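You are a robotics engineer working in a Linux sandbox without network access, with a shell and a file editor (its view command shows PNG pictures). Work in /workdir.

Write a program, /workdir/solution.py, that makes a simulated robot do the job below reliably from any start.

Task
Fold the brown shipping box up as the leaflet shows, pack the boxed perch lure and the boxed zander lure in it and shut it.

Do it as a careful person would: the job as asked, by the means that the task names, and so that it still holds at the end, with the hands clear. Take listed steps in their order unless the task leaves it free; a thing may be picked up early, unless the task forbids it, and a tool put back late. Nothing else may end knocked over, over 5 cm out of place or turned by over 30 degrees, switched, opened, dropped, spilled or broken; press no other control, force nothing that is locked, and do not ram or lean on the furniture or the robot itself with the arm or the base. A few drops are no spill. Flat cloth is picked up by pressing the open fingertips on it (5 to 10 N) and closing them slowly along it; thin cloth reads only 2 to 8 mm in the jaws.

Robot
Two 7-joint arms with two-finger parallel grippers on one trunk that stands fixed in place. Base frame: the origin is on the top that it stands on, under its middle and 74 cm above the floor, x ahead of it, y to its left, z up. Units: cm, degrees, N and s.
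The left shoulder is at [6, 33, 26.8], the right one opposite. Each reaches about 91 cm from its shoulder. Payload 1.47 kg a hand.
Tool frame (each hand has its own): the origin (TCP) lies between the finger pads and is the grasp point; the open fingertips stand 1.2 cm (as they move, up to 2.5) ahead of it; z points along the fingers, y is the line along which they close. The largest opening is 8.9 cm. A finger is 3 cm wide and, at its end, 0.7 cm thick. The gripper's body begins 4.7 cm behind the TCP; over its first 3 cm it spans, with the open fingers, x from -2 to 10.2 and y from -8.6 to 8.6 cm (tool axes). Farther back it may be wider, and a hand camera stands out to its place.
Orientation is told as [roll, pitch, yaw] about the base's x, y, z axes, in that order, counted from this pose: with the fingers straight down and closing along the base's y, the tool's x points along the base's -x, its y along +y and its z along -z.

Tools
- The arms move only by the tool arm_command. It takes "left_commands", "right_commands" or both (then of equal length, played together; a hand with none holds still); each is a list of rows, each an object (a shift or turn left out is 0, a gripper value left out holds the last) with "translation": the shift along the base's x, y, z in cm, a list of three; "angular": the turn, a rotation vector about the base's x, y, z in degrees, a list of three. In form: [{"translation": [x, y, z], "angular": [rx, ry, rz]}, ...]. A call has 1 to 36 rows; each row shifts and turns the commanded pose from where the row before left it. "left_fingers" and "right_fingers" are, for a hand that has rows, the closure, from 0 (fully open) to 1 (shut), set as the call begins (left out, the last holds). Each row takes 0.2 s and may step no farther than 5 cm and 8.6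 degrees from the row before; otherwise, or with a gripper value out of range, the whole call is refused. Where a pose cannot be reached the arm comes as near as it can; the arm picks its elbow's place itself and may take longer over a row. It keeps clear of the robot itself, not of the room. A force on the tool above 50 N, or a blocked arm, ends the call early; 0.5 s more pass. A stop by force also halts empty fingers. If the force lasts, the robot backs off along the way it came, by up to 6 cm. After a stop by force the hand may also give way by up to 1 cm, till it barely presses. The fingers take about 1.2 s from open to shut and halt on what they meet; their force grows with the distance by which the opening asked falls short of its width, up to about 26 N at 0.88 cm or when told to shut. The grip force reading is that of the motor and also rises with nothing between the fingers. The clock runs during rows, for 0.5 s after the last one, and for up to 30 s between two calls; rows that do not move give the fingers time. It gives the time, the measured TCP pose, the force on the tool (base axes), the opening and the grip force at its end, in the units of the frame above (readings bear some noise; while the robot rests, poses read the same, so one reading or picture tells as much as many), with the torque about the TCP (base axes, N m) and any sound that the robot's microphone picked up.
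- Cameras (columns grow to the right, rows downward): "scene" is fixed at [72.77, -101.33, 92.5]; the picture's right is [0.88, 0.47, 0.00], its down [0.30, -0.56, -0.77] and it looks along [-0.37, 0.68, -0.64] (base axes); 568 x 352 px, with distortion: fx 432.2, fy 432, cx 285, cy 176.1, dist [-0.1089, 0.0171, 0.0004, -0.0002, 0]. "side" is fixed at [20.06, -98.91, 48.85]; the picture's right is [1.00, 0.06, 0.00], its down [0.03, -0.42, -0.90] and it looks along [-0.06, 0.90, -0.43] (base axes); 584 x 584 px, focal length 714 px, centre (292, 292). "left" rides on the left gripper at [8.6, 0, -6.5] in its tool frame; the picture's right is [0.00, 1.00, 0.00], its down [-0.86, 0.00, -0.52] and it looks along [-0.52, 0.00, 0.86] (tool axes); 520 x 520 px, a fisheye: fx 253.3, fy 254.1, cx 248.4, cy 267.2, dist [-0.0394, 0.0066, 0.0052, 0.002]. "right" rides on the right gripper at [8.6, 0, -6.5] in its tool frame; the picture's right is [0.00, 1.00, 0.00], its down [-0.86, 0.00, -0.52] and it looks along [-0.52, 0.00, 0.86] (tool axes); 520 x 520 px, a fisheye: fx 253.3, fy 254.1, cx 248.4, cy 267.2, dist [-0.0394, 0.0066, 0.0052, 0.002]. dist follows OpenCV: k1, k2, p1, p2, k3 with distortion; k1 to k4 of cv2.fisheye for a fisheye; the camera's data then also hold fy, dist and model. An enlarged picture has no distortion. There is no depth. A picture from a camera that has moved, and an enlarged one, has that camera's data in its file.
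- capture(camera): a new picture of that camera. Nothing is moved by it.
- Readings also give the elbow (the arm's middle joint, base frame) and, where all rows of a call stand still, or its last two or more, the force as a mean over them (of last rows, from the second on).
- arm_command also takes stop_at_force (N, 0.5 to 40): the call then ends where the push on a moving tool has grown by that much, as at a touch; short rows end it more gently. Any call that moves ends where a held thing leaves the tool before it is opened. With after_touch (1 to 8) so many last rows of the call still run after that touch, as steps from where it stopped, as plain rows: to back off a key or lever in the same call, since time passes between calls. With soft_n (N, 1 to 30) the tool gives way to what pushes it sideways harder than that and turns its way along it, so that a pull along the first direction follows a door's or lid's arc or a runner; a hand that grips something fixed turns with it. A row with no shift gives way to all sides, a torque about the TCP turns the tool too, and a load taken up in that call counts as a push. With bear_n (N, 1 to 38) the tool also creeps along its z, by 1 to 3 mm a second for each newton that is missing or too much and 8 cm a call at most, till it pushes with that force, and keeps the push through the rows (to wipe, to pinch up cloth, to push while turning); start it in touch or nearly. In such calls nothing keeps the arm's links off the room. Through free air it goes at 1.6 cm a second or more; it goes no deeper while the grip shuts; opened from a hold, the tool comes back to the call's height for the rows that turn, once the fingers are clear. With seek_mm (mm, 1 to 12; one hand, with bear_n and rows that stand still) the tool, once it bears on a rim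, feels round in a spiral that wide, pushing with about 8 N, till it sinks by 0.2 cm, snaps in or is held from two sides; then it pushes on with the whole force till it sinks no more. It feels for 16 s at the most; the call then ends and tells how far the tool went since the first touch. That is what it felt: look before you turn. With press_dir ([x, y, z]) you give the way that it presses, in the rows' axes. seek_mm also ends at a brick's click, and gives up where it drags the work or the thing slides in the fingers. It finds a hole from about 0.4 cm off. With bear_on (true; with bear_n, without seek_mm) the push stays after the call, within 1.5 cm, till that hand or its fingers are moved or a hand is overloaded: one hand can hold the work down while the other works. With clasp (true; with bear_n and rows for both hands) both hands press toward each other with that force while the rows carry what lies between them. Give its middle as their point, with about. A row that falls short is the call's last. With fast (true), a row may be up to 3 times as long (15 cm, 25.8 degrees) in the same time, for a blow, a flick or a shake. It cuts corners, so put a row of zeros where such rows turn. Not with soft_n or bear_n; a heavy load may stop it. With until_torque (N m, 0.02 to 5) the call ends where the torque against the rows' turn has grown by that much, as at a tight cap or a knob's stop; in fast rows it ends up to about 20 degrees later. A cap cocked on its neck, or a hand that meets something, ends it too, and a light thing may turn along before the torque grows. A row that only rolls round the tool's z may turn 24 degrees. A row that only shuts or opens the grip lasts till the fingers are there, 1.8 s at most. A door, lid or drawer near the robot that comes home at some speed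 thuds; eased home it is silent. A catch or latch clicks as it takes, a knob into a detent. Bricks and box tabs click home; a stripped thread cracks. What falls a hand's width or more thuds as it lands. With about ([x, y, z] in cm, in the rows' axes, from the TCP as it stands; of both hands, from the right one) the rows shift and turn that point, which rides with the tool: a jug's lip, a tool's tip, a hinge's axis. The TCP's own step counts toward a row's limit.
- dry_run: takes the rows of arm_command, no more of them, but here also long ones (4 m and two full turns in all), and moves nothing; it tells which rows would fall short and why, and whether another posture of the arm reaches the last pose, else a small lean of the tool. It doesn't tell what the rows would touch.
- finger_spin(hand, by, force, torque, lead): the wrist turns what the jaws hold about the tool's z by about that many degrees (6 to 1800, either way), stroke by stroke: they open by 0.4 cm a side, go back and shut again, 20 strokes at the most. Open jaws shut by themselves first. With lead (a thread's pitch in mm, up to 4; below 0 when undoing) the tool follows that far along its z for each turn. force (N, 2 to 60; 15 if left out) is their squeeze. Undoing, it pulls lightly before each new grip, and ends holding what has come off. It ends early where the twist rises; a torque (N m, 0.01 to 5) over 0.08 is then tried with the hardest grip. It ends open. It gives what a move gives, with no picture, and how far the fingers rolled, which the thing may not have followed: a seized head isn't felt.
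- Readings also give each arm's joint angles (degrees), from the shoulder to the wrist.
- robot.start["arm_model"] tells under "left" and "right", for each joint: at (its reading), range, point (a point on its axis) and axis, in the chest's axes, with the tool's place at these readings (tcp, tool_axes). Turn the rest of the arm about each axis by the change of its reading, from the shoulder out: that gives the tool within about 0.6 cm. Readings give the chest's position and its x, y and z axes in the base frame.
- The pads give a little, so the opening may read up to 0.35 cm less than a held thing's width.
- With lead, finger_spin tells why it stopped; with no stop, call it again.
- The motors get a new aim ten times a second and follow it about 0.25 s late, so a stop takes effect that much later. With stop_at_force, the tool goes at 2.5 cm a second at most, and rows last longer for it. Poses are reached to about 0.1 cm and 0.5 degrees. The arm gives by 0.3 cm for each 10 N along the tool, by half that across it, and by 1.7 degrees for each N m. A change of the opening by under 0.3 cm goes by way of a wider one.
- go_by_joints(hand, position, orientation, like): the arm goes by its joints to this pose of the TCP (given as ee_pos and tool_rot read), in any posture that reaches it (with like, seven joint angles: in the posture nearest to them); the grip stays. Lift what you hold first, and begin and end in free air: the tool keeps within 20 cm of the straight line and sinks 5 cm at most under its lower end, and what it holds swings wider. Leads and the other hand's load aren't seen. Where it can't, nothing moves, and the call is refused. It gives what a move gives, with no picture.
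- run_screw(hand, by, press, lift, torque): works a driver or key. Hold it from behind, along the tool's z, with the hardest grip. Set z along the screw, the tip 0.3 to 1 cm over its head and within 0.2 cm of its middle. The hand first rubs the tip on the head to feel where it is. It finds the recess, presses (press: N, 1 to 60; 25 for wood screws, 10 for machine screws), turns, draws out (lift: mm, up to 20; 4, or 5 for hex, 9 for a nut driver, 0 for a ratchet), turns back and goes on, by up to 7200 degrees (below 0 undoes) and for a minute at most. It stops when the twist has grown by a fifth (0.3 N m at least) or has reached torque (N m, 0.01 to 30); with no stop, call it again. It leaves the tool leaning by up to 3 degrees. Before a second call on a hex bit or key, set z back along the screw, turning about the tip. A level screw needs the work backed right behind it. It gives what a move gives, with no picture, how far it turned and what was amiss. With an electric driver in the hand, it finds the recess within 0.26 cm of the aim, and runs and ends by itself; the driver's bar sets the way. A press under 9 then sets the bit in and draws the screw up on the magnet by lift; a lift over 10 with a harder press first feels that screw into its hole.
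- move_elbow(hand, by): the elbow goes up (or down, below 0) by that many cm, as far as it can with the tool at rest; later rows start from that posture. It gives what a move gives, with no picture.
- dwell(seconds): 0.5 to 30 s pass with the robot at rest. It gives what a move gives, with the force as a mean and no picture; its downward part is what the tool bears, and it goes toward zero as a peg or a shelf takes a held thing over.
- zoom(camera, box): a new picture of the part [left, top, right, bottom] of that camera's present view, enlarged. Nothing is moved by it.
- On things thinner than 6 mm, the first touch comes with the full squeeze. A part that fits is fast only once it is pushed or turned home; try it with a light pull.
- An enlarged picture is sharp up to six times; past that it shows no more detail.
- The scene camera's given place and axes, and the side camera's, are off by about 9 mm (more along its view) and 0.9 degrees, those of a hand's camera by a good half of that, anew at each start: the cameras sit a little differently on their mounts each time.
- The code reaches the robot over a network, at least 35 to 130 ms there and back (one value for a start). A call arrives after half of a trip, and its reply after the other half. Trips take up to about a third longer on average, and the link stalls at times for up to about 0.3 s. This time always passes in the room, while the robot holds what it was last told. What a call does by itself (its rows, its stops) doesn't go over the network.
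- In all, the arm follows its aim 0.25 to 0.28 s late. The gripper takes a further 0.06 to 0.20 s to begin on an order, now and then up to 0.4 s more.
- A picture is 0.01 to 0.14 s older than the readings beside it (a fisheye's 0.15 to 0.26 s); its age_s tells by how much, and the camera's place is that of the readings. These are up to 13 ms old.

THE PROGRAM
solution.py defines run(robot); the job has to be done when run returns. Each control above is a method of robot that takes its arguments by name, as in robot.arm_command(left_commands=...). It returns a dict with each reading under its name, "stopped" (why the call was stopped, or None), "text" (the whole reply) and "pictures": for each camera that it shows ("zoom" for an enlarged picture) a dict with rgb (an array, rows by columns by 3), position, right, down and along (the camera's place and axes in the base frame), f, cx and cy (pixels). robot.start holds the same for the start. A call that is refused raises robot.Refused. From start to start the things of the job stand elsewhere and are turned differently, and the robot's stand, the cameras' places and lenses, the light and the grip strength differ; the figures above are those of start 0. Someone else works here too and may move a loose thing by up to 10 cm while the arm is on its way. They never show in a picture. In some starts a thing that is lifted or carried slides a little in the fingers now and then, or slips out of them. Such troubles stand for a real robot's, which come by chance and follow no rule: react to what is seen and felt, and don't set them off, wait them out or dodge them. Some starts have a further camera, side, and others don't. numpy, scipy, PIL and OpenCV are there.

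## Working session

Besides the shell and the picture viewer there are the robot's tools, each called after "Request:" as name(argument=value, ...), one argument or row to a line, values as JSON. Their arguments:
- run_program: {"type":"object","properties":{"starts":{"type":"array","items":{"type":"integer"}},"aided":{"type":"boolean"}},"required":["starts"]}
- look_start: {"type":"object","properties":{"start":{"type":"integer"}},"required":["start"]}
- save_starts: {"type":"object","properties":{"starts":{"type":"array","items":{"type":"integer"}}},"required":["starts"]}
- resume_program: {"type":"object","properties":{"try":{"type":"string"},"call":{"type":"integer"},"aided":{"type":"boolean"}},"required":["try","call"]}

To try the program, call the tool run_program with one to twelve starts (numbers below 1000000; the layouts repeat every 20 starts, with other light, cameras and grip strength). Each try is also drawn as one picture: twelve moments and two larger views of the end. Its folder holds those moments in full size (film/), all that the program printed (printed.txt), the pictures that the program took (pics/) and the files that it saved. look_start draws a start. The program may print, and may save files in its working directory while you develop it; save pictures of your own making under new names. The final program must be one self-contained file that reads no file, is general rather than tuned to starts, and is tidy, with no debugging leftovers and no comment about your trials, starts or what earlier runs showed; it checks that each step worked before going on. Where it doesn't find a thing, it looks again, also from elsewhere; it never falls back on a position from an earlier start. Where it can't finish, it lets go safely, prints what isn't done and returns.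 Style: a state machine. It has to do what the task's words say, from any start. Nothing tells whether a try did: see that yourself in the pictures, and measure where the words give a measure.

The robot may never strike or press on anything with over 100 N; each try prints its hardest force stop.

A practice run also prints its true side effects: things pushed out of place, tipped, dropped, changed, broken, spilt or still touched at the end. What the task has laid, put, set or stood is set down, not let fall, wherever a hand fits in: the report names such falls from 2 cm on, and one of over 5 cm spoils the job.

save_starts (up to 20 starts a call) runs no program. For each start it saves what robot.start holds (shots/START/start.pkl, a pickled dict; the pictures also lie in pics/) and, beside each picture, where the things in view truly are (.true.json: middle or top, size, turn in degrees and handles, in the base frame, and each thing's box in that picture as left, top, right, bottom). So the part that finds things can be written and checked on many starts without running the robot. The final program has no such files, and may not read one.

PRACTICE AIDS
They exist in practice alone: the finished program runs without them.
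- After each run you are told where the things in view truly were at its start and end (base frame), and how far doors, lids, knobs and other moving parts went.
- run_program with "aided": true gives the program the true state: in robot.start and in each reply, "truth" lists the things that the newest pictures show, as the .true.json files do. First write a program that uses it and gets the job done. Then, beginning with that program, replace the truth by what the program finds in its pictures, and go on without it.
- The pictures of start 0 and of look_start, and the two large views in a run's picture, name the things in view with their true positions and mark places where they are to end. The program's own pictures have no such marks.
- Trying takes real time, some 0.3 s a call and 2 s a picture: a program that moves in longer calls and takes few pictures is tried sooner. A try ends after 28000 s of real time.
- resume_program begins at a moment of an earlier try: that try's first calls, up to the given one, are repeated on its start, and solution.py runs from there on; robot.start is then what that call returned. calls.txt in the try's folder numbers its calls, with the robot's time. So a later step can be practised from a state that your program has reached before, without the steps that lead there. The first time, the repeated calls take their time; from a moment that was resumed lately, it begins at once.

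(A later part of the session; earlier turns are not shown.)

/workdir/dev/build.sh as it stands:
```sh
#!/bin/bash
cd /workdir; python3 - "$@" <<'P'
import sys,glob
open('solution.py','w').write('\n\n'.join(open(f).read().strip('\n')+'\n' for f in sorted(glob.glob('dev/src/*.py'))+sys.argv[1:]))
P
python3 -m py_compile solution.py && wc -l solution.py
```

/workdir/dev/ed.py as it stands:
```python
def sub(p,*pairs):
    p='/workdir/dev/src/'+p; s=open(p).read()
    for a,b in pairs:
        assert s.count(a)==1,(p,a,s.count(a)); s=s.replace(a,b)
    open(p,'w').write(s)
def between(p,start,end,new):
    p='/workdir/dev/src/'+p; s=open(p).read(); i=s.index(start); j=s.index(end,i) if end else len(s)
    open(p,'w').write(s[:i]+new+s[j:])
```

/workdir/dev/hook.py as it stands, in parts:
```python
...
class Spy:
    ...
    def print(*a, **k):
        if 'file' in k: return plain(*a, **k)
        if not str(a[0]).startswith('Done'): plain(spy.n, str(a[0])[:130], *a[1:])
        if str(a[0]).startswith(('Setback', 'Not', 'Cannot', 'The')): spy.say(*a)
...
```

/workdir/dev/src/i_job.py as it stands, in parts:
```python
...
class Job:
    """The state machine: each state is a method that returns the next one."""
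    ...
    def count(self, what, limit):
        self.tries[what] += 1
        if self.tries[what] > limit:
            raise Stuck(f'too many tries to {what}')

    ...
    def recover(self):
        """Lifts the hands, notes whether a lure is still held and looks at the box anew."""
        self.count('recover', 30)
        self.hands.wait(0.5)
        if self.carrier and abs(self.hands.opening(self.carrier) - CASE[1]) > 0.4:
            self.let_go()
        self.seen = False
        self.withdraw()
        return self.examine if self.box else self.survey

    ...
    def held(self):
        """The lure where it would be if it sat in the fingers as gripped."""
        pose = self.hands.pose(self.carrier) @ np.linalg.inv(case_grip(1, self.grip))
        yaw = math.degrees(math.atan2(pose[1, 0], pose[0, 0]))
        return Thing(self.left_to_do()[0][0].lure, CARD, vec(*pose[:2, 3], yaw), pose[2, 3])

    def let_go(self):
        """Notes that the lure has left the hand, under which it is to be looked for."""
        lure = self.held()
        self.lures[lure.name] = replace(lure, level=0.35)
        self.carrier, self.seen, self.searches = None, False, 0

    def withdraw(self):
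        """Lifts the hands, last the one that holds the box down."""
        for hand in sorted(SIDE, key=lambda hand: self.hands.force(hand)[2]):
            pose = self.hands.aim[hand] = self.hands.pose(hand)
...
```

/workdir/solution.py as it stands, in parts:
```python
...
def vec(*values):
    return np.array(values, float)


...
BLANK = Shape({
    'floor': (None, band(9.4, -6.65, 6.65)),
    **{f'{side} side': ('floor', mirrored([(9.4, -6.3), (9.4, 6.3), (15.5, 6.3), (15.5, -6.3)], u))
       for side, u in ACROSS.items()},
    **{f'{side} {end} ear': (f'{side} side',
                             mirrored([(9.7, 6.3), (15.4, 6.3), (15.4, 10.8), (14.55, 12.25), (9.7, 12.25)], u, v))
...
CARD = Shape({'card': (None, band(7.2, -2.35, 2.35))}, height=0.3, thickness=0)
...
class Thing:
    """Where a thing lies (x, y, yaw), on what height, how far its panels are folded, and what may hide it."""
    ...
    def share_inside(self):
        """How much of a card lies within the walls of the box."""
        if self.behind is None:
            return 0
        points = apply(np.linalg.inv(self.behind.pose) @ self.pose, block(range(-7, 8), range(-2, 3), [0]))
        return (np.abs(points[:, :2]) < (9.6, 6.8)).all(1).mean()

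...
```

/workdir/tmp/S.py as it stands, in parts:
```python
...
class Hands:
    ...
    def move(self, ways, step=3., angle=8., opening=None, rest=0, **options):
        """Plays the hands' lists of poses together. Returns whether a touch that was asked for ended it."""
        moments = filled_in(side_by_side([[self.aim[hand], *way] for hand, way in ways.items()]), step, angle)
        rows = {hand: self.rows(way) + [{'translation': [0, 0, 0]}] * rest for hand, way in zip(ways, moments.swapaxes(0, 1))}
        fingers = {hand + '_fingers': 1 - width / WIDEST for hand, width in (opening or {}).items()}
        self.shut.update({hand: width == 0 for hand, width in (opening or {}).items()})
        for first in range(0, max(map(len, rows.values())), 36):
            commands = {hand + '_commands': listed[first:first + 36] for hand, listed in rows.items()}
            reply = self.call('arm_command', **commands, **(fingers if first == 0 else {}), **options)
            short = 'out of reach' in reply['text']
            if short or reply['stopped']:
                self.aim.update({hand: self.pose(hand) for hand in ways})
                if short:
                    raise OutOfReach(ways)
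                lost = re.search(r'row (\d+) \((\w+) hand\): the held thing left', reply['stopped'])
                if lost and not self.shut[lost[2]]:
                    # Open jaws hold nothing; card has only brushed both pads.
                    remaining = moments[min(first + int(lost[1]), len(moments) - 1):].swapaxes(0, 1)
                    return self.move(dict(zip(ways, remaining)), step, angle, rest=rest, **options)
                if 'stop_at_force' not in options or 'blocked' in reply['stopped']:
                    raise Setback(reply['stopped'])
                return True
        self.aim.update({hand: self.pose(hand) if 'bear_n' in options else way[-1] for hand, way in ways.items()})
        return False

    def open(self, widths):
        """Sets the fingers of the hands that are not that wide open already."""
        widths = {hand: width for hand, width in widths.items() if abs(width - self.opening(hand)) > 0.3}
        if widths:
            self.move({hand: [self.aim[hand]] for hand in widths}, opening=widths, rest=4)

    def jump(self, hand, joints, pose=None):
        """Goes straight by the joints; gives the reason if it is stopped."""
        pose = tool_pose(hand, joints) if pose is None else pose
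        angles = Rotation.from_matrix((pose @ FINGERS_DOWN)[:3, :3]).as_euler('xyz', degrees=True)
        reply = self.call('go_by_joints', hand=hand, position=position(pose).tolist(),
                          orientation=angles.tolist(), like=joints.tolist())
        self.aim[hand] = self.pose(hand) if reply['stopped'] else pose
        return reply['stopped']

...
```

```bash
cd /workdir; sed -n '/def check_lure/,/def pick/p' dev/src/i_job.py; sed -n '/    def find/,/^    def [a-z_]*(.*$/p' dev/src/e_sight.py | head -30; grep -n "def best" -A12 dev/src/e_sight.py; grep -n "def share_inside" -A8 dev/src/*.py;  grep -n "def changed" -A5 dev/src/*.py; grep -n "def covers" -A6 dev/src/*.py; grep -n "^class Thing" -A16 dev/src/d_things.py; grep -n "^CASE\|^CARD" dev/src/*.py; tail -75 runs/086_start1026/calls.txt | tr '\n' ';' | sed 's/arm_command/ac/g; s/go_by_joints/gj/g'; python3 - <<'P'
from PIL import Image, ImageDraw
import glob,os
W=Image.new('RGB',(6*260,3*260))
for k,f in enumerate(sorted(glob.glob('runs/086_start1026/pics/*.png'))[-18:]):
    c=Image.open(f).convert('RGB').resize((260,260)); ImageDraw.Draw(c).text((3,3),os.path.basename(f)[:-4],fill=(255,255,255)); W.paste(c,(k%6*260,k//6*260))
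W.save('tmp/pre1026.png')
P
```

```text
    def check_lure(self, guess=None):
        """Tells whether the lure lies in the box and, if it does not, how it can be picked up."""
        pictures, last = self.eyes.look(), replace(self.lures[self.step.lure], behind=self.box)
        lure = last if last.share_inside() > 0.95 and self.eyes.mottled(last, pictures) else self.eyes.find(last, pictures)
        if lure is None and guess:
            lure = self.eyes.best(self.eyes.search_card(last.changed(guess.place), pictures), pictures)
        if lure is None:
            return self.find_lure
        lure.level = BOARD_TOP if BOARD.covers(0, apply(np.linalg.inv(self.board.pose), position(lure.pose)[None]))[0] else 0.35
        self.lures[lure.name] = lure
        inside = lure.share_inside() > 0.95
        self.room.low = signed_distance(self.board.footprint() | lure.footprint(1) & ~inside)
        if inside:
            self.packed.add(lure.name)
            self.report(self.step)
            self.searches = 0
            return self.choose
        picks = {hand: self.planner.cast(either_way(pick_case, grip=GRIPS[0]), lure, [hand], ROOMY) for hand in SIDE}
        self.step.hands, self.seen = [hand for hand in SIDE if picks[hand]] or SIDE, True
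        return self.choose

    def pick(self):
    def find(self, thing, pictures):
        """The thing near its last place or else anywhere; None if the pictures do not show it."""
        raised = [panel for panel, angle in thing.angles.items() if abs(angle) > 10 and panel != 'wall top']
        found = self.fit(thing, pictures, raised)
        if self.quality(found, pictures)[0] < SURE:
            found = self.best([found, *(self.search_card if thing.shape is CARD else self.search)(thing, pictures)], pictures)
            if found and thing.shape is BLANK and 'back wall' not in raised:
                # A lid that no longer lies flat shifts much of the outline.
                guesses = [self.fit(thing.changed(found.place, **{'back wall': angle}), pictures, raised)
                           for angle in (0, 3, 6, 9)]
                found = self.best(guesses, pictures, SURE) or found
        elif thing.shape is BLANK:
            found = self.fit(found, pictures, raised, (0.4, 0.3), learn=True)
        return found and found.changed(**{panel: thing.angles[panel] for panel in raised})

    def best(self, things, pictures, least=LIKELY):
162:def best_places(grid, yaws, points, kinds, maps, count=5):
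163-    """The few places on a grid where a pattern of points gathers most, each point from the map of its kind in `maps(yaw)`."""
164-    rows, columns, _ = grid.shape
165-    scores = np.zeros((len(yaws), rows, columns), np.float32)
166-    for score, yaw in zip(scores, yaws):
167-        padded = np.pad(maps(yaw), ((0, 0), (40, 40), (40, 40)))
168-        cells = np.round(apply(turn(Z, yaw), points)[:, :2] / length(grid[1, 0] - grid[0, 0])).astype(int) + 40
169-        for kind, (i, j) in zip(kinds, cells):
170-            score += padded[kind, i:i + rows, j:j + columns]
171-    peaks = np.argwhere((scores == ndimage.maximum_filter(scores, 7, mode='wrap')) & (scores > max(0.4 * scores.max(), 0)))
172-    return [vec(*grid[i, j, :2], yaws[k]) for k, i, j in sorted(peaks, key=lambda peak: -scores[tuple(peak)])[:count]]
173-
174-
--
298:    def best(self, things, pictures, least=LIKELY):
299-        qualities = [self.quality(thing, pictures) for thing in things]
300-        scores = [(quality * count, n) for n, (quality, count) in enumerate(qualities) if quality > least]
301-        return things[max(scores)[1]] if scores else None
302-
303-    @staticmethod
304-    def mottled(card, pictures):
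305-        """Whether a card's place shows a lure's mixed colours rather than plain brown; this holds even in the box's shade."""
306-        faces = [picture.face(picture.logs @ vec(-1.3, 2.3, -1), card) for picture in pictures]
307-        spreads = [np.ptp(np.percentile(values, (25, 90))) for values in faces if len(values) > 90]
308-        return bool(spreads) and np.mean(spreads) > 0.055
309-
310-    def calibrate(self, pictures):
dev/src/d_things.py:116:    def share_inside(self):
dev/src/d_things.py-117-        """How much of a card lies within the walls of the box."""
dev/src/d_things.py-118-        if self.behind is None:
dev/src/d_things.py-119-            return 0
dev/src/d_things.py-120-        points = apply(np.linalg.inv(self.behind.pose) @ self.pose, block(range(-7, 8), range(-2, 3), [0]))
dev/src/d_things.py-121-        return (np.abs(points[:, :2]) < (9.6, 6.8)).all(1).mean()
dev/src/d_things.py-122-
dev/src/d_things.py-123-    def changed(self, place=None, **angles):
dev/src/d_things.py-124-        return replace(self, place=self.place if place is None else place, angles={**self.angles, **angles})
dev/src/d_things.py:123:    def changed(self, place=None, **angles):
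dev/src/d_things.py-124-        return replace(self, place=self.place if place is None else place, angles={**self.angles, **angles})
dev/src/d_things.py:47:    def covers(self, i, points, margin=0.):
dev/src/d_things.py-48-        return (dot(points[..., None, :] - self.outlines[i], self.inward[i]) > -margin).all(-1)
dev/src/d_things.py-49-
dev/src/d_things.py-50-    def surface(self, angles, gap=2.5):
dev/src/d_things.py-51-        """Points spread over all panels, and the panel of each."""
dev/src/d_things.py-52-        points, owners = [], []
dev/src/d_things.py-53-        for i, frame in enumerate(self.frames(angles)):
96:class Thing:
97-    """Where a thing lies (x, y, yaw), on what height, how far its panels are folded, and what may hide it."""
98-    name: str
99-    shape: Shape
100-    place: np.ndarray = None
101-    level: float = 0.
102-    angles: dict = field(default_factory=dict)
103-    behind: 'Thing' = None
104-
105-    @property
106-    def pose(self):
107-        return shift(self.level * Z) @ placed(self.place)
108-
109-    def frames(self):
110-        return self.pose @ self.shape.frames(self.angles)
111-
112-    def footprint(self, margin=0.):
dev/src/d_things.py:89:CASE = vec(14.5, 4.8, 2)
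dev/src/d_things.py:90:CARD = Shape({'card': (None, band(7.2, -2.35, 2.35))}, height=0.3, thickness=0)
493 985.0 s capture;494 985.1 s capture;495 987.2 s gj;496 989.1 s gj;497 991.3 s ac;498 992.4 s dwell;499 992.4 s capture;500 992.5 s capture;501 997.3 s ac;502 999.3 s gj;503 1001.3 s gj;504 1001.4 s dry_run;505 1002.5 s dwell;506 1002.5 s capture;507 1002.6 s capture;508 1003.7 s ac;509 1007.9 s ac;510 1010.3 s ac;511 1013.7 s ac;512 1015.6 s ac;513 1017.0 s ac;514 1018.1 s dwell;515 1018.2 s capture;516 1018.2 s capture;517 1022.0 s ac;518 1025.7 s gj;519 1027.2 s gj;520 1030.7 s gj;521 1033.1 s ac;522 1033.1 s dry_run;523 1034.2 s dwell;524 1034.3 s capture;525 1034.4 s capture;526 1036.0 s ac;527 1040.2 s ac;528 1042.4 s ac;529 1044.2 s ac;530 1046.3 s gj;531 1047.4 s dwell;532 1048.8 s ac;533 1049.8 s dwell;534 1050.1 s capture;535 1050.2 s capture;536 1051.6 s gj;537 1054.4 s ac;538 1055.5 s dwell;539 1055.6 s capture;540 1055.6 s capture;541 1059.5 s ac;542 1061.7 s gj;543 1063.2 s gj;544 1065.5 s gj;545 1065.6 s dry_run;546 1066.7 s dwell;547 1066.7 s capture;548 1066.8 s capture;549 1068.7 s ac;550 1072.1 s ac;551 1073.3 s ac;552 1075.9 s ac;553 1082.1 s ac;554 1087.7 s ac;555 1090.9 s ac;556 1097.1 s ac;557 1099.7 s ac;558 1102.5 s ac;559 1105.5 s ac;560 1108.8 s ac;561 1113.4 s dwell;562 1115.0 s ac;563 1116.8 s ac;564 1117.8 s dwell;565 1117.9 s capture;566 1118.0 s capture;567 1125.1 s ac;
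```

View /workdir/tmp/pre1026.png

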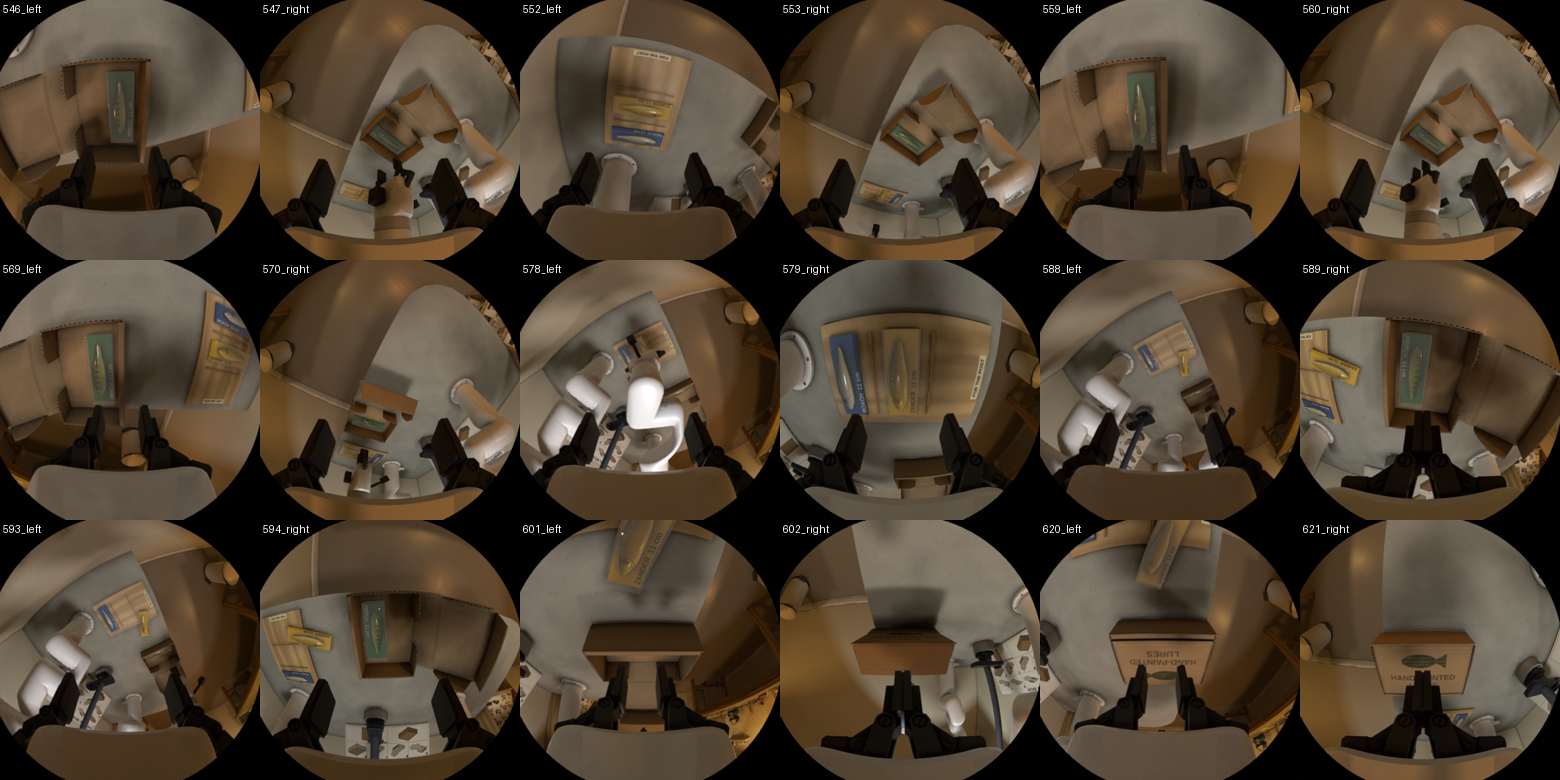

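```bash
cd /workdir/dev; cat > /tmp/e.py <<'E'
from ed import *
sub('i_job.py' if __import__('os').path.exists('i_job.py') else 'src/i_job.py', ('', ''))
E
python3 - <<'P'
f='/workdir/dev/src/i_job.py'; s=open(f).read()
old='''        """Notes that the lure has left the hand, under which it is to be looked for."""
        lure = self.held()
        self.lures[lure.name] = replace(lure, level=0.35)
'''
new='''        """Notes that the lure has left the hand, under which it is to be looked for.

        An empty hand high over the box may have lost it on the way, so the search then begins where it was picked up.
        """
        lure = replace(self.held(), behind=self.box)
        if set_down or lure.level < 3 or not lure.share_inside():
            self.lures[lure.name] = replace(lure, level=0.35)
'''
assert s.count(old)==1; s=s.replace(old,new).replace('def let_go(self):','def let_go(self, set_down=True):')
old='''CASE[1]) > 0.4:
            self.let_go()'''
assert s.count(old)==1; s=s.replace(old,'''CASE[1]) > 0.4:
            self.let_go(set_down=False)''')
open(f,'w').write(s)
P
cd /workdir; dev/build.sh; diff tmp/bak/final085.py solution.py; timeout 30 python3 - <<'P'
from solution import *
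for at,level,down in (((36,0,4),9,False),((36,0,4),1,False),((33,20,70),9,False),((36,0,4),3.5,True)):
    j=Job.__new__(Job); j.box=Thing('box',BLANK,vec(36,-2.6,-176)); j.lures={'zander':Thing('zander',CARD,vec(28,29,91),1)}
    j.held=lambda: Thing('zander',CARD,vec(*at),level); j.let_go(down); print(at,level,down,j.lures['zander'].place,j.carrier)
P
```

```text
2238 solution.py
2087c2087
<             self.let_go()
---
>             self.let_go(set_down=False)
2121,2124c2121,2128
<     def let_go(self):
<         """Notes that the lure has left the hand, under which it is to be looked for."""
<         lure = self.held()
<         self.lures[lure.name] = replace(lure, level=0.35)
---
>     def let_go(self, set_down=True):
>         """Notes that the lure has left the hand, under which it is to be looked for.
> 
>         An empty hand high over the box may have lost it on the way, so the search then begins where it was picked up.
>         """
>         lure = replace(self.held(), behind=self.box)
>         if set_down or lure.level < 3 or not lure.share_inside():
>             self.lures[lure.name] = replace(lure, level=0.35)
(36, 0, 4) 9 False [28. 29. 91.] None
(36, 0, 4) 1 False [36.  0.  4.] None
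(33, 20, 70) 9 False [33. 20. 70.] None
(36, 0, 4) 3.5 True [36.  0.  4.] None
```

Request:
run_program(
  starts=[1026,1032,1034,1041,1046,1049],
)

```text
start 1026: the program ran to its end; ended at 1173 s after 605 calls; force stops 0; side effects: none; picture: runs/087_start1026/film.png
truly, at the start (base frame, cm): brown shipping box middle [21.8, -6.3, 0.2], turned 74.0 degrees; boxed perch lure middle [36.9, 29.0, 1.9], turned 91.0 degrees; brown shipping box inside top [21.7, -6.2, 0.3], turned 74.0 degrees; boxed zander lure middle [28.3, 28.9, 1.9], turned 91.0 degrees; brown shipping box right front ear middle [34.2, 3.1, 0.2], turned to -0.0 degrees (shut 90.0, open 0.0); brown shipping box inner wall middle [37.6, -10.9, 0.2], turned to -0.0 degrees (shut 90.0, open 0.0); brown shipping box wall top middle [34.4, -10.0, 0.2], turned to -0.0 degrees (shut 90.0, open 0.0); brown shipping box front wall middle [31.2, -9.0, 0.2], turned to -0.0 degrees (shut 90.0, open 0.0); brown shipping box right side middle [25.4, 5.7, 0.2], turned to -0.0 degrees (shut 90.0, open 0.0); order board middle [29.1, 28.9, 0.6], turned 91.0 degrees; brown shipping box left front ear middle [27.2, -20.8, 0.2], turned to -0.0 degrees (shut 90.0, open 0.0); brown shipping box right back ear middle [16.5, 8.3, 0.2], turned to 0.0 degrees (shut 90.0, open 0.0); boxed roach lure middle [19.7, 28.7, 1.9], turned 91.0 degrees; brown shipping box back wall middle [12.5, -3.5, 0.2], turned to -0.0 degrees (shut 90.0, open 0.0); brown shipping box left side middle [18.3, -18.2, 0.2], turned to -0.0 degrees (shut 90.0, open 0.0)
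truly, at the end (base frame, cm): brown shipping box middle [36.0, -5.6, 0.2], turned -177.0 degrees; boxed perch lure middle [35.9, -3.1, 1.3], turned -177.0 degrees; brown shipping box inside top [36.0, -5.8, 0.3], turned -177.0 degrees; boxed zander lure middle [36.3, -9.1, 1.3], turned 4.0 degrees; brown shipping box wall top middle [35.6, 0.7, 6.3], turned to 84.5 degrees (shut 90.0, open 0.0); brown shipping box lid middle [36.0, -6.3, 6.3], turned to 91.4 degrees (shut 90.0, open 0.0); brown shipping box lid flap middle [35.7, -0.1, 3.8], turned to 88.4 degrees (shut 90.0, open 0.0); brown shipping box inner wall middle [35.6, 0.4, 3.3], turned to 94.8 degrees (shut 90.0, open 0.0); brown shipping box front wall middle [35.6, 1.1, 3.2], turned to 89.6 degrees (shut 90.0, open 0.0); brown shipping box left front ear middle [42.1, 1.1, 3.2], turned to 89.6 degrees (shut 90.0, open 0.0); brown shipping box back wall middle [36.4, -12.4, 3.2], turned to 87.9 degrees (shut 90.0, open 0.0); brown shipping box right front ear middle [29.1, 0.4, 3.2], turned to 89.6 degrees (shut 90.0, open 0.0); brown shipping box left back ear middle [42.8, -11.5, 3.2], turned to 89.5 degrees (shut 90.0, open 0.0); brown shipping box right back ear middle [29.9, -12.3, 3.2], turned to 89.5 degrees (shut 90.0, open 0.0); brown shipping box left lid wing middle [45.0, -5.4, 4.1], turned to 89.7 degrees (shut 90.0, open 0.0); brown shipping box right lid wing middle [27.2, -6.5, 4.1], turned to 92.0 degrees (shut 90.0, open 0.0)
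truly, parts that move: brown shipping box right front ear turns from 90 (shut) to 0 (open) degrees: -0 at the start, -53.5 to 154.2 on the way, 89.6 at the end; brown shipping box inner wall turns from 90 (shut) to 0 (open) degrees: -0 at the start, -0 to 109.8 on the way, 94.8 at the end; brown shipping box wall top turns from 90 (shut) to 0 (open) degrees: -0 at the start, -0 to 98.1 on the way, 84.5 at the end; brown shipping box front wall turns from 90 (shut) to 0 (open) degrees: -0 at the start, -0 to 90.4 on the way, 89.6 at the end; brown shipping box right side turns from 90 (shut) to 0 (open) degrees: -0 at the start, -0 to 153.6 on the way, 89.4 at the end; brown shipping box left front ear turns from 90 (shut) to 0 (open) degrees: -0 at the start, -51 to 150.3 on the way, 89.6 at the end; brown shipping box right back ear turns from 90 (shut) to 0 (open) degrees: 0 at the start, -53.5 to 149 on the way, 89.5 at the end; brown shipping box back wall turns from 90 (shut) to 0 (open) degrees: -0 at the start, -0.7 to 90.4 on the way, 87.9 at the end
Done: raise the right side.
Done: raise the left side.
Done: fold the left front ear in.
Done: fold the right front ear in.
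Done: fold the left back ear in.
Done: fold the right back ear in.
Done: roll the front wall over.
Done: lock the front wall.
Done: crease the flap.
Done: crease the right wing.
Done: crease the left wing.
Done: raise the back wall.
Setback: a hand met something on its way down.
Setback: a hand met something on its way down.
Done: pack the perch lure.
Setback: the left arm cannot go there.
Done: pack the zander lure.
Done: shut the lid.
The box is folded, packed and shut.

start 1032: the program ran to its end; ended at 1183 s after 576 calls; force stops 0; side effects: none; picture: runs/087_start1032/film.png
truly, at the start (base frame, cm): brown shipping box middle [24.4, -8.3, 0.2], turned 58.0 degrees; boxed perch lure middle [36.8, 33.8, 1.9], turned 154.0 degrees; brown shipping box inside top [24.2, -8.2, 0.3], turned 58.0 degrees; boxed zander lure middle [33.0, 26.1, 1.9], turned 154.0 degrees; order board middle [33.4, 26.8, 0.6], turned 154.0 degrees; brown shipping box right front ear middle [38.8, -2.5, 0.2], turned to -0.0 degrees (shut 90.0, open 0.0); boxed roach lure middle [29.2, 18.3, 1.9], turned 154.0 degrees; brown shipping box inner wall middle [38.4, -16.9, 0.2], turned to -0.0 degrees (shut 90.0, open 0.0); brown shipping box wall top middle [35.5, -15.1, 0.2], turned to -0.0 degrees (shut 90.0, open 0.0); brown shipping box right side middle [30.9, 2.3, 0.2], turned to -0.0 degrees (shut 90.0, open 0.0); brown shipping box front wall middle [32.7, -13.4, 0.2], turned to -0.0 degrees (shut 90.0, open 0.0); brown shipping box right back ear middle [23.0, 7.2, 0.2], turned to 0.0 degrees (shut 90.0, open 0.0); brown shipping box left front ear middle [25.8, -23.7, 0.2], turned to -0.0 degrees (shut 90.0, open 0.0); brown shipping box right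 lid wing middle [13.8, 11.3, 0.2], turned to 0.0 degrees (shut 90.0, open 0.0); brown shipping box back wall middle [16.1, -3.2, 0.2], turned to -0.0 degrees (shut 90.0, open 0.0)
truly, at the end (base frame, cm): brown shipping box middle [39.0, -8.6, 0.2], turned 178.0 degrees; boxed perch lure middle [39.1, -6.3, 1.3], turned 177.0 degrees; brown shipping box inside top [39.0, -8.8, 0.3], turned 178.0 degrees; boxed zander lure middle [38.8, -12.1, 1.3], turned -2.0 degrees; brown shipping box wall top middle [39.2, -2.3, 6.3], turned to 80.0 degrees (shut 90.0, open 0.0); brown shipping box lid middle [39.0, -9.3, 6.4], turned to 91.2 degrees (shut 90.0, open 0.0); brown shipping box lid flap middle [39.2, -3.1, 3.9], turned to 88.6 degrees (shut 90.0, open 0.0); brown shipping box inner wall middle [39.2, -2.6, 3.4], turned to 99.3 degrees (shut 90.0, open 0.0); brown shipping box front wall middle [39.2, -1.9, 3.2], turned to 89.6 degrees (shut 90.0, open 0.0); brown shipping box right front ear middle [32.7, -2.0, 3.2], turned to 89.6 degrees (shut 90.0, open 0.0); brown shipping box left front ear middle [45.7, -2.5, 3.2], turned to 89.6 degrees (shut 90.0, open 0.0); brown shipping box back wall middle [38.8, -15.4, 3.2], turned to 87.9 degrees (shut 90.0, open 0.0); brown shipping box left back ear middle [45.2, -15.2, 3.2], turned to 89.5 degrees (shut 90.0, open 0.0); brown shipping box right back ear middle [32.3, -14.7, 3.2], turned to 89.5 degrees (shut 90.0, open 0.0); brown shipping box right lid wing middle [30.2, -8.7, 4.1], turned to 93.4 degrees (shut 90.0, open 0.0); brown shipping box left lid wing middle [47.9, -9.3, 4.1], turned to 90.4 degrees (shut 90.0, open 0.0)
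truly, parts that move: brown shipping box right front ear turns from 90 (shut) to 0 (open) degrees: -0 at the start, -39.1 to 152.1 on the way, 89.6 at the end; brown shipping box inner wall turns from 90 (shut) to 0 (open) degrees: -0 at the start, -0 to 117.1 on the way, 99.3 at the end; brown shipping box wall top turns from 90 (shut) to 0 (open) degrees: -0 at the start, -0 to 91 on the way, 80 at the end; brown shipping box right side turns from 90 (shut) to 0 (open) degrees: -0 at the start, -0 to 149.8 on the way, 89.2 at the end; brown shipping box front wall turns from 90 (shut) to 0 (open) degrees: -0 at the start, -0.1 to 90.5 on the way, 89.6 at the end; brown shipping box right back ear turns from 90 (shut) to 0 (open) degrees: 0 at the start, -39 to 153.8 on the way, 89.5 at the end; brown shipping box left front ear turns from 90 (shut) to 0 (open) degrees: -0 at the start, -24.8 to 148.5 on the way, 89.6 at the end; brown shipping box right lid wing turns from 90 (shut) to 0 (open) degrees: 0 at the start, 0 to 162.3 on the way, 93.4 at the end
Done: raise the right side.
Done: raise the left side.
Done: fold the right back ear in.
Done: fold the left back ear in.
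Done: fold the left front ear in.
Done: fold the right front ear in.
Done: roll the front wall over.
Not done yet: lock the front wall.
Done: lock the front wall firmly.
Done: crease the flap.
Done: crease the right wing.
Done: crease the left wing.
Done: raise the back wall.
Done: pack the perch lure.
Done: pack the zander lure.
Done: shut the lid.
The box is folded, packed and shut.

start 1034: the program ran to its end; ended at 1303 s after 663 calls; force stops 0; side effects: none; picture: runs/087_start1034/film.png
truly, at the start (base frame, cm): brown shipping box middle [18.2, 15.4, 0.2], turned 146.0 degrees; boxed perch lure middle [-0.3, 49.3, 1.9], turned -89.0 degrees; brown shipping box inside top [18.1, 15.2, 0.3], turned 146.0 degrees; boxed zander lure middle [8.3, 49.5, 1.9], turned -89.0 degrees; order board middle [7.5, 49.5, 0.6], turned -89.0 degrees; boxed roach lure middle [16.9, 49.7, 1.9], turned -89.0 degrees; brown shipping box left front ear middle [33.7, 16.1, 0.2], turned to -0.0 degrees (shut 90.0, open 0.0); brown shipping box left side middle [28.5, 8.4, 0.2], turned to -0.0 degrees (shut 90.0, open 0.0); brown shipping box left back ear middle [23.3, 0.7, 0.2], turned to 0.0 degrees (shut 90.0, open 0.0); brown shipping box front wall middle [23.6, 23.5, 0.2], turned to -0.0 degrees (shut 90.0, open 0.0)
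truly, at the end (base frame, cm): brown shipping box middle [27.0, 8.7, 0.2], turned -4.0 degrees; boxed perch lure middle [26.9, 6.3, 1.3], turned -5.0 degrees; brown shipping box inside top [27.0, 8.8, 0.3], turned -4.0 degrees; boxed zander lure middle [27.3, 12.1, 1.3], turned 176.0 degrees; brown shipping box wall top middle [26.5, 2.3, 6.3], turned to 83.5 degrees (shut 90.0, open 0.0); brown shipping box lid middle [27.0, 9.4, 6.3], turned to 91.4 degrees (shut 90.0, open 0.0); brown shipping box lid flap middle [26.6, 3.2, 3.8], turned to 88.4 degrees (shut 90.0, open 0.0); brown shipping box inner wall middle [26.6, 2.7, 3.3], turned to 95.8 degrees (shut 90.0, open 0.0); brown shipping box front wall middle [26.5, 2.0, 3.2], turned to 89.6 degrees (shut 90.0, open 0.0); brown shipping box right front ear middle [33.0, 1.9, 3.2], turned to 89.6 degrees (shut 90.0, open 0.0); brown shipping box back wall middle [27.5, 15.4, 3.2], turned to 87.9 degrees (shut 90.0, open 0.0); brown shipping box left front ear middle [20.1, 2.8, 3.2], turned to 89.6 degrees (shut 90.0, open 0.0); brown shipping box right back ear middle [33.9, 14.5, 3.2], turned to 89.5 degrees (shut 90.0, open 0.0); brown shipping box left back ear middle [21.0, 15.5, 3.2], turned to 89.5 degrees (shut 90.0, open 0.0); brown shipping box right lid wing middle [36.0, 8.4, 4.1], turned to 89.5 degrees (shut 90.0, open 0.0); brown shipping box left lid wing middle [18.2, 9.7, 4.1], turned to 92.2 degrees (shut 90.0, open 0.0)
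truly, parts that move: brown shipping box left front ear turns from 90 (shut) to 0 (open) degrees: -0 at the start, -37.8 to 150.1 on the way, 89.6 at the end; brown shipping box left side turns from 90 (shut) to 0 (open) degrees: -0 at the start, -0 to 149.5 on the way, 89.4 at the end; brown shipping box left back ear turns from 90 (shut) to 0 (open) degrees: 0 at the start, -37.7 to 147.1 on the way, 89.5 at the end; brown shipping box front wall turns from 90 (shut) to 0 (open) degrees: -0 at the start, -0 to 90.5 on the way, 89.6 at the end; brown shipping box wall top turns from 90 (shut) to 0 (open) degrees: 0 at the start, 0 to 98.2 on the way, 83.5 at the end; brown shipping box inner wall turns from 90 (shut) to 0 (open) degrees: 0 at the start, 0 to 108.9 on the way, 95.8 at the end; brown shipping box right front ear turns from 90 (shut) to 0 (open) degrees: -0 at the start, -46.7 to 151 on the way, 89.6 at the end; brown shipping box back wall turns from 90 (shut) to 0 (open) degrees: -0 at the start, -0.3 to 90.4 on the way, 87.9 at the end
Done: raise the left side.
Done: raise the right side.
Done: fold the left front ear in.
Done: fold the right front ear in.
Setback: the right arm cannot go there.
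Done: fold the left back ear in.
Done: fold the right back ear in.
Done: roll the front wall over.
Done: lock the front wall.
Done: crease the right wing.
Done: crease the flap.
Done: crease the left wing.
Done: raise the back wall.
Setback: the left arm cannot go there.
Done: pack the perch lure.
Setback: the left arm cannot go there.
Done: pack the zander lure.
Done: shut the lid.
The box is folded, packed and shut.

start 1041: the program ran to its end; ended at 1103 s after 543 calls; force stops 0; side effects: none; picture: runs/087_start1041/film.png
truly, at the start (base frame, cm): brown shipping box middle [24.9, -8.4, 0.2], turned 80.0 degrees; boxed perch lure middle [29.8, 30.1, 1.9], turned 174.0 degrees; brown shipping box inside top [24.7, -8.4, 0.3], turned 80.0 degrees; boxed zander lure middle [28.9, 21.6, 1.9], turned 174.0 degrees; brown shipping box inner wall middle [41.1, -11.3, 0.2], turned to -0.0 degrees (shut 90.0, open 0.0); brown shipping box wall top middle [37.8, -10.7, 0.2], turned to -0.0 degrees (shut 90.0, open 0.0); brown shipping box right front ear middle [36.2, 2.2, 0.2], turned to -0.0 degrees (shut 90.0, open 0.0); brown shipping box front wall middle [34.5, -10.1, 0.2], turned to -0.0 degrees (shut 90.0, open 0.0); brown shipping box right side middle [27.1, 3.9, 0.2], turned to -0.0 degrees (shut 90.0, open 0.0); brown shipping box left front ear middle [31.8, -22.3, 0.2], turned to -0.0 degrees (shut 90.0, open 0.0); order board middle [29.0, 22.4, 0.6], turned 174.0 degrees; boxed roach lure middle [28.0, 13.0, 1.9], turned 174.0 degrees; brown shipping box left side middle [22.7, -20.6, 0.2], turned to -0.0 degrees (shut 90.0, open 0.0); brown shipping box right back ear middle [18.0, 5.5, 0.2], turned to 0.0 degrees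 (shut 90.0, open 0.0); brown shipping box back wall middle [15.3, -6.6, 0.2], turned to -0.0 degrees (shut 90.0, open 0.0); brown shipping box left back ear middle [13.6, -19.0, 0.2], turned to 0.0 degrees (shut 90.0, open 0.0)
truly, at the end (base frame, cm): brown shipping box middle [42.4, -8.9, 0.2], turned 169.0 degrees; boxed perch lure middle [42.7, -6.5, 1.3], turned 170.0 degrees; brown shipping box inside top [42.4, -9.0, 0.3], turned 169.0 degrees; boxed zander lure middle [41.8, -12.3, 1.3], turned -11.0 degrees; brown shipping box wall top middle [43.6, -2.6, 6.3], turned to 81.8 degrees (shut 90.0, open 0.0); brown shipping box lid middle [42.3, -9.6, 6.3], turned to 91.2 degrees (shut 90.0, open 0.0); brown shipping box lid flap middle [43.4, -3.5, 3.8], turned to 88.6 degrees (shut 90.0, open 0.0); brown shipping box inner wall middle [43.5, -3.0, 3.3], turned to 97.4 degrees (shut 90.0, open 0.0); brown shipping box front wall middle [43.6, -2.3, 3.2], turned to 89.6 degrees (shut 90.0, open 0.0); brown shipping box left front ear middle [49.9, -3.9, 3.2], turned to 89.6 degrees (shut 90.0, open 0.0); brown shipping box right front ear middle [37.2, -1.4, 3.2], turned to 89.6 degrees (shut 90.0, open 0.0); brown shipping box back wall middle [41.1, -15.5, 3.2], turned to 87.9 degrees (shut 90.0, open 0.0); brown shipping box right back ear middle [34.8, -13.9, 3.2], turned to 89.5 degrees (shut 90.0, open 0.0); brown shipping box left back ear middle [47.6, -16.3, 3.2], turned to 89.5 degrees (shut 90.0, open 0.0); brown shipping box right lid wing middle [33.6, -7.6, 4.1], turned to 92.0 degrees (shut 90.0, open 0.0); brown shipping box left lid wing middle [51.1, -10.9, 4.1], turned to 90.7 degrees (shut 90.0, open 0.0)
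truly, parts that move: brown shipping box inner wall turns from 90 (shut) to 0 (open) degrees: -0 at the start, -0 to 109.2 on the way, 97.4 at the end; brown shipping box wall top turns from 90 (shut) to 0 (open) degrees: -0 at the start, -0 to 98.1 on the way, 81.8 at the end; brown shipping box right front ear turns from 90 (shut) to 0 (open) degrees: -0 at the start, -28.3 to 151.9 on the way, 89.6 at the end; brown shipping box front wall turns from 90 (shut) to 0 (open) degrees: -0 at the start, -0.1 to 90.4 on the way, 89.6 at the end; brown shipping box right side turns from 90 (shut) to 0 (open) degrees: -0 at the start, -0 to 147.3 on the way, 89.7 at the end; brown shipping box left front ear turns from 90 (shut) to 0 (open) degrees: -0 at the start, -49.4 to 151.5 on the way, 89.6 at the end; brown shipping box left side turns from 90 (shut) to 0 (open) degrees: -0 at the start, -0 to 152.4 on the way, 89.7 at the end; brown shipping box right back ear turns from 90 (shut) to 0 (open) degrees: 0 at the start, -28.3 to 150.9 on the way, 89.5 at the end
Done: raise the left side.
Done: raise the right side.
Done: fold the right back ear in.
Done: fold the left back ear in.
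Done: fold the right front ear in.
Done: fold the left front ear in.
Done: roll the front wall over.
Done: lock the front wall.
Done: crease the right wing.
Done: crease the left wing.
Done: crease the flap.
Done: raise the back wall.
Done: pack the perch lure.
Done: pack the zander lure.
Done: shut the lid.
The box is folded, packed and shut.

start 1046: the program ran to its end; ended at 1109 s after 565 calls; force stops 0; side effects: none; picture: runs/087_start1046/film.png
truly, at the start (base frame, cm): brown shipping box middle [21.8, -6.3, 0.2], turned 74.0 degrees; boxed perch lure middle [36.9, 29.0, 1.9], turned 91.0 degrees; brown shipping box inside top [21.7, -6.2, 0.3], turned 74.0 degrees; boxed zander lure middle [28.3, 28.9, 1.9], turned 91.0 degrees; brown shipping box right front ear middle [34.2, 3.1, 0.2], turned to -0.0 degrees (shut 90.0, open 0.0); brown shipping box inner wall middle [37.6, -10.9, 0.2], turned to -0.0 degrees (shut 90.0, open 0.0); brown shipping box wall top middle [34.4, -10.0, 0.2], turned to -0.0 degrees (shut 90.0, open 0.0); brown shipping box front wall middle [31.2, -9.0, 0.2], turned to -0.0 degrees (shut 90.0, open 0.0); order board middle [29.1, 28.9, 0.6], turned 91.0 degrees; brown shipping box right side middle [25.4, 5.7, 0.2], turned to -0.0 degrees (shut 90.0, open 0.0); boxed roach lure middle [19.7, 28.7, 1.9], turned 91.0 degrees; brown shipping box left front ear middle [27.2, -20.8, 0.2], turned to -0.0 degrees (shut 90.0, open 0.0)
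truly, at the end (base frame, cm): brown shipping box middle [36.3, -5.1, 0.2], turned -176.0 degrees; boxed perch lure middle [36.1, -2.7, 1.3], turned -176.0 degrees; brown shipping box inside top [36.4, -5.3, 0.3], turned -176.0 degrees; boxed zander lure middle [36.5, -8.7, 1.3], turned 3.0 degrees; brown shipping box wall top middle [36.0, 1.2, 6.3], turned to 81.5 degrees (shut 90.0, open 0.0); brown shipping box lid middle [36.4, -5.8, 6.3], turned to 91.2 degrees (shut 90.0, open 0.0); brown shipping box lid flap middle [36.0, 0.4, 3.8], turned to 88.5 degrees (shut 90.0, open 0.0); brown shipping box inner wall middle [36.0, 0.8, 3.3], turned to 97.8 degrees (shut 90.0, open 0.0); brown shipping box front wall middle [35.9, 1.6, 3.2], turned to 89.6 degrees (shut 90.0, open 0.0); brown shipping box right front ear middle [29.5, 0.8, 3.2], turned to 89.6 degrees (shut 90.0, open 0.0); brown shipping box back wall middle [36.8, -11.9, 3.2], turned to 87.9 degrees (shut 90.0, open 0.0); brown shipping box left front ear middle [42.4, 1.6, 3.2], turned to 89.6 degrees (shut 90.0, open 0.0); brown shipping box right back ear middle [30.3, -11.8, 3.2], turned to 89.5 degrees (shut 90.0, open 0.0); brown shipping box left back ear middle [43.2, -11.0, 3.2], turned to 89.5 degrees (shut 90.0, open 0.0); brown shipping box right lid wing middle [27.5, -6.0, 4.1], turned to 92.2 degrees (shut 90.0, open 0.0); brown shipping box left lid wing middle [45.3, -4.9, 4.1], turned to 90.2 degrees (shut 90.0, open 0.0)
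truly, parts that move: brown shipping box right front ear turns from 90 (shut) to 0 (open) degrees: -0 at the start, -56.8 to 151.9 on the way, 89.6 at the end; brown shipping box inner wall turns from 90 (shut) to 0 (open) degrees: -0 at the start, -0 to 109.5 on the way, 97.8 at the end; brown shipping box wall top turns from 90 (shut) to 0 (open) degrees: -0 at the start, -0 to 98 on the way, 81.5 at the end; brown shipping box front wall turns from 90 (shut) to 0 (open) degrees: -0 at the start, -0 to 90.4 on the way, 89.6 at the end; brown shipping box right side turns from 90 (shut) to 0 (open) degrees: -0 at the start, -0 to 154.6 on the way, 89.7 at the end; brown shipping box left front ear turns from 90 (shut) to 0 (open) degrees: -0 at the start, -52 to 153.2 on the way, 89.6 at the end; brown shipping box right back ear turns from 90 (shut) to 0 (open) degrees: 0 at the start, -56.7 to 151.8 on the way, 89.5 at the end; brown shipping box right lid wing turns from 90 (shut) to 0 (open) degrees: 0 at the start, 0 to 160.3 on the way, 92.2 at the end
Done: raise the right side.
Done: raise the left side.
Done: fold the left front ear in.
Done: fold the right front ear in.
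Done: fold the right back ear in.
Done: fold the left back ear in.
Done: roll the front wall over.
Done: lock the front wall.
Done: crease the right wing.
Done: crease the left wing.
Done: crease the flap.
Done: raise the back wall.
Done: pack the perch lure.
Setback: stopped in row 6 (right hand): the held thing left the tool; the commanded pose is now the measured one.
Done: pack the zander lure.
Done: shut the lid.
The box is folded, packed and shut.

start 1049: the program ran to its end; ended at 1062 s after 537 calls; force stops 0; side effects: none; picture: runs/087_start1049/film.png
truly, at the start (base frame, cm): brown shipping box middle [31.9, -8.4, 0.2], turned 126.0 degrees; boxed perch lure middle [30.4, 17.0, 1.9], turned 18.0 degrees; brown shipping box inside top [31.8, -8.5, 0.3], turned 126.0 degrees; boxed zander lure middle [27.8, 25.2, 1.9], turned 18.0 degrees; brown shipping box left front ear middle [46.8, -13.0, 0.2], turned to -0.0 degrees (shut 90.0, open 0.0); brown shipping box left side middle [39.3, -18.5, 0.2], turned to -0.0 degrees (shut 90.0, open 0.0); brown shipping box front wall middle [39.8, -2.7, 0.2], turned to -0.0 degrees (shut 90.0, open 0.0); order board middle [28.0, 24.5, 0.6], turned 18.0 degrees; brown shipping box wall top middle [42.5, -0.6, 0.2], turned to -0.0 degrees (shut 90.0, open 0.0); brown shipping box left back ear middle [31.8, -23.9, 0.2], turned to 0.0 degrees (shut 90.0, open 0.0); brown shipping box inner wall middle [45.2, 1.3, 0.2], turned to -0.0 degrees (shut 90.0, open 0.0); brown shipping box right front ear middle [32.1, 7.1, 0.2], turned to -0.0 degrees (shut 90.0, open 0.0); boxed roach lure middle [25.1, 33.4, 1.9], turned 18.0 degrees; brown shipping box back wall middle [24.1, -14.2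, 0.2], turned to -0.0 degrees (shut 90.0, open 0.0); brown shipping box right side middle [24.6, 1.7, 0.2], turned to -0.0 degrees (shut 90.0, open 0.0); brown shipping box left lid wing middle [23.0, -28.8, 0.2], turned to 0.0 degrees (shut 90.0, open 0.0)
truly, at the end (base frame, cm): brown shipping box middle [38.8, -8.5, 0.2], turned 176.0 degrees; boxed perch lure middle [39.1, -6.4, 1.3], turned -3.0 degrees; brown shipping box inside top [38.7, -8.7, 0.3], turned 176.0 degrees; boxed zander lure middle [38.6, -12.0, 1.3], turned -4.0 degrees; brown shipping box wall top middle [39.2, -2.2, 6.3], turned to 83.3 degrees (shut 90.0, open 0.0); brown shipping box lid middle [38.7, -9.3, 6.3], turned to 91.3 degrees (shut 90.0, open 0.0); brown shipping box lid flap middle [39.1, -3.0, 3.8], turned to 88.5 degrees (shut 90.0, open 0.0); brown shipping box inner wall middle [39.1, -2.6, 3.3], turned to 95.9 degrees (shut 90.0, open 0.0); brown shipping box front wall middle [39.2, -1.9, 3.2], turned to 89.6 degrees (shut 90.0, open 0.0); brown shipping box left front ear middle [45.6, -2.6, 3.2], turned to 89.6 degrees (shut 90.0, open 0.0); brown shipping box right front ear middle [32.7, -1.8, 3.2], turned to 89.6 degrees (shut 90.0, open 0.0); brown shipping box back wall middle [38.3, -15.3, 3.2], turned to 87.9 degrees (shut 90.0, open 0.0); brown shipping box left back ear middle [44.8, -15.3, 3.2], turned to 89.5 degrees (shut 90.0, open 0.0); brown shipping box right back ear middle [31.9, -14.5, 3.2], turned to 89.5 degrees (shut 90.0, open 0.0); brown shipping box left lid wing middle [47.7, -9.5, 4.1], turned to 90.1 degrees (shut 90.0, open 0.0); brown shipping box right lid wing middle [29.9, -8.4, 4.1], turned to 92.3 degrees (shut 90.0, open 0.0)
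truly, parts that move: brown shipping box left front ear turns from 90 (shut) to 0 (open) degrees: -0 at the start, -35.3 to 151.2 on the way, 89.6 at the end; brown shipping box left side turns from 90 (shut) to 0 (open) degrees: -0 at the start, -0 to 148.9 on the way, 89.7 at the end; brown shipping box front wall turns from 90 (shut) to 0 (open) degrees: -0 at the start, -0 to 90.5 on the way, 89.6 at the end; brown shipping box wall top turns from 90 (shut) to 0 (open) degrees: -0 at the start, -0 to 98.2 on the way, 83.3 at the end; brown shipping box left back ear turns from 90 (shut) to 0 (open) degrees: 0 at the start, -35.2 to 151.6 on the way, 89.5 at the end; brown shipping box inner wall turns from 90 (shut) to 0 (open) degrees: -0 at the start, -0 to 108.8 on the way, 95.9 at the end; brown shipping box right front ear turns from 90 (shut) to 0 (open) degrees: -0 at the start, -44.9 to 150.8 on the way, 89.6 at the end; brown shipping box back wall turns from 90 (shut) to 0 (open) degrees: -0 at the start, -0.1 to 90.4 on the way, 87.9 at the end
Done: raise the left side.
Done: raise the right side.
Done: fold the right front ear in.
Done: fold the left front ear in.
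Done: fold the right back ear in.
Done: fold the left back ear in.
Done: roll the front wall over.
Done: lock the front wall.
Done: crease the flap.
Done: crease the right wing.
Done: crease the left wing.
Done: raise the back wall.
Done: pack the perch lure.
Done: pack the zander lure.
Done: shut the lid.
The box is folded, packed and shut.
```

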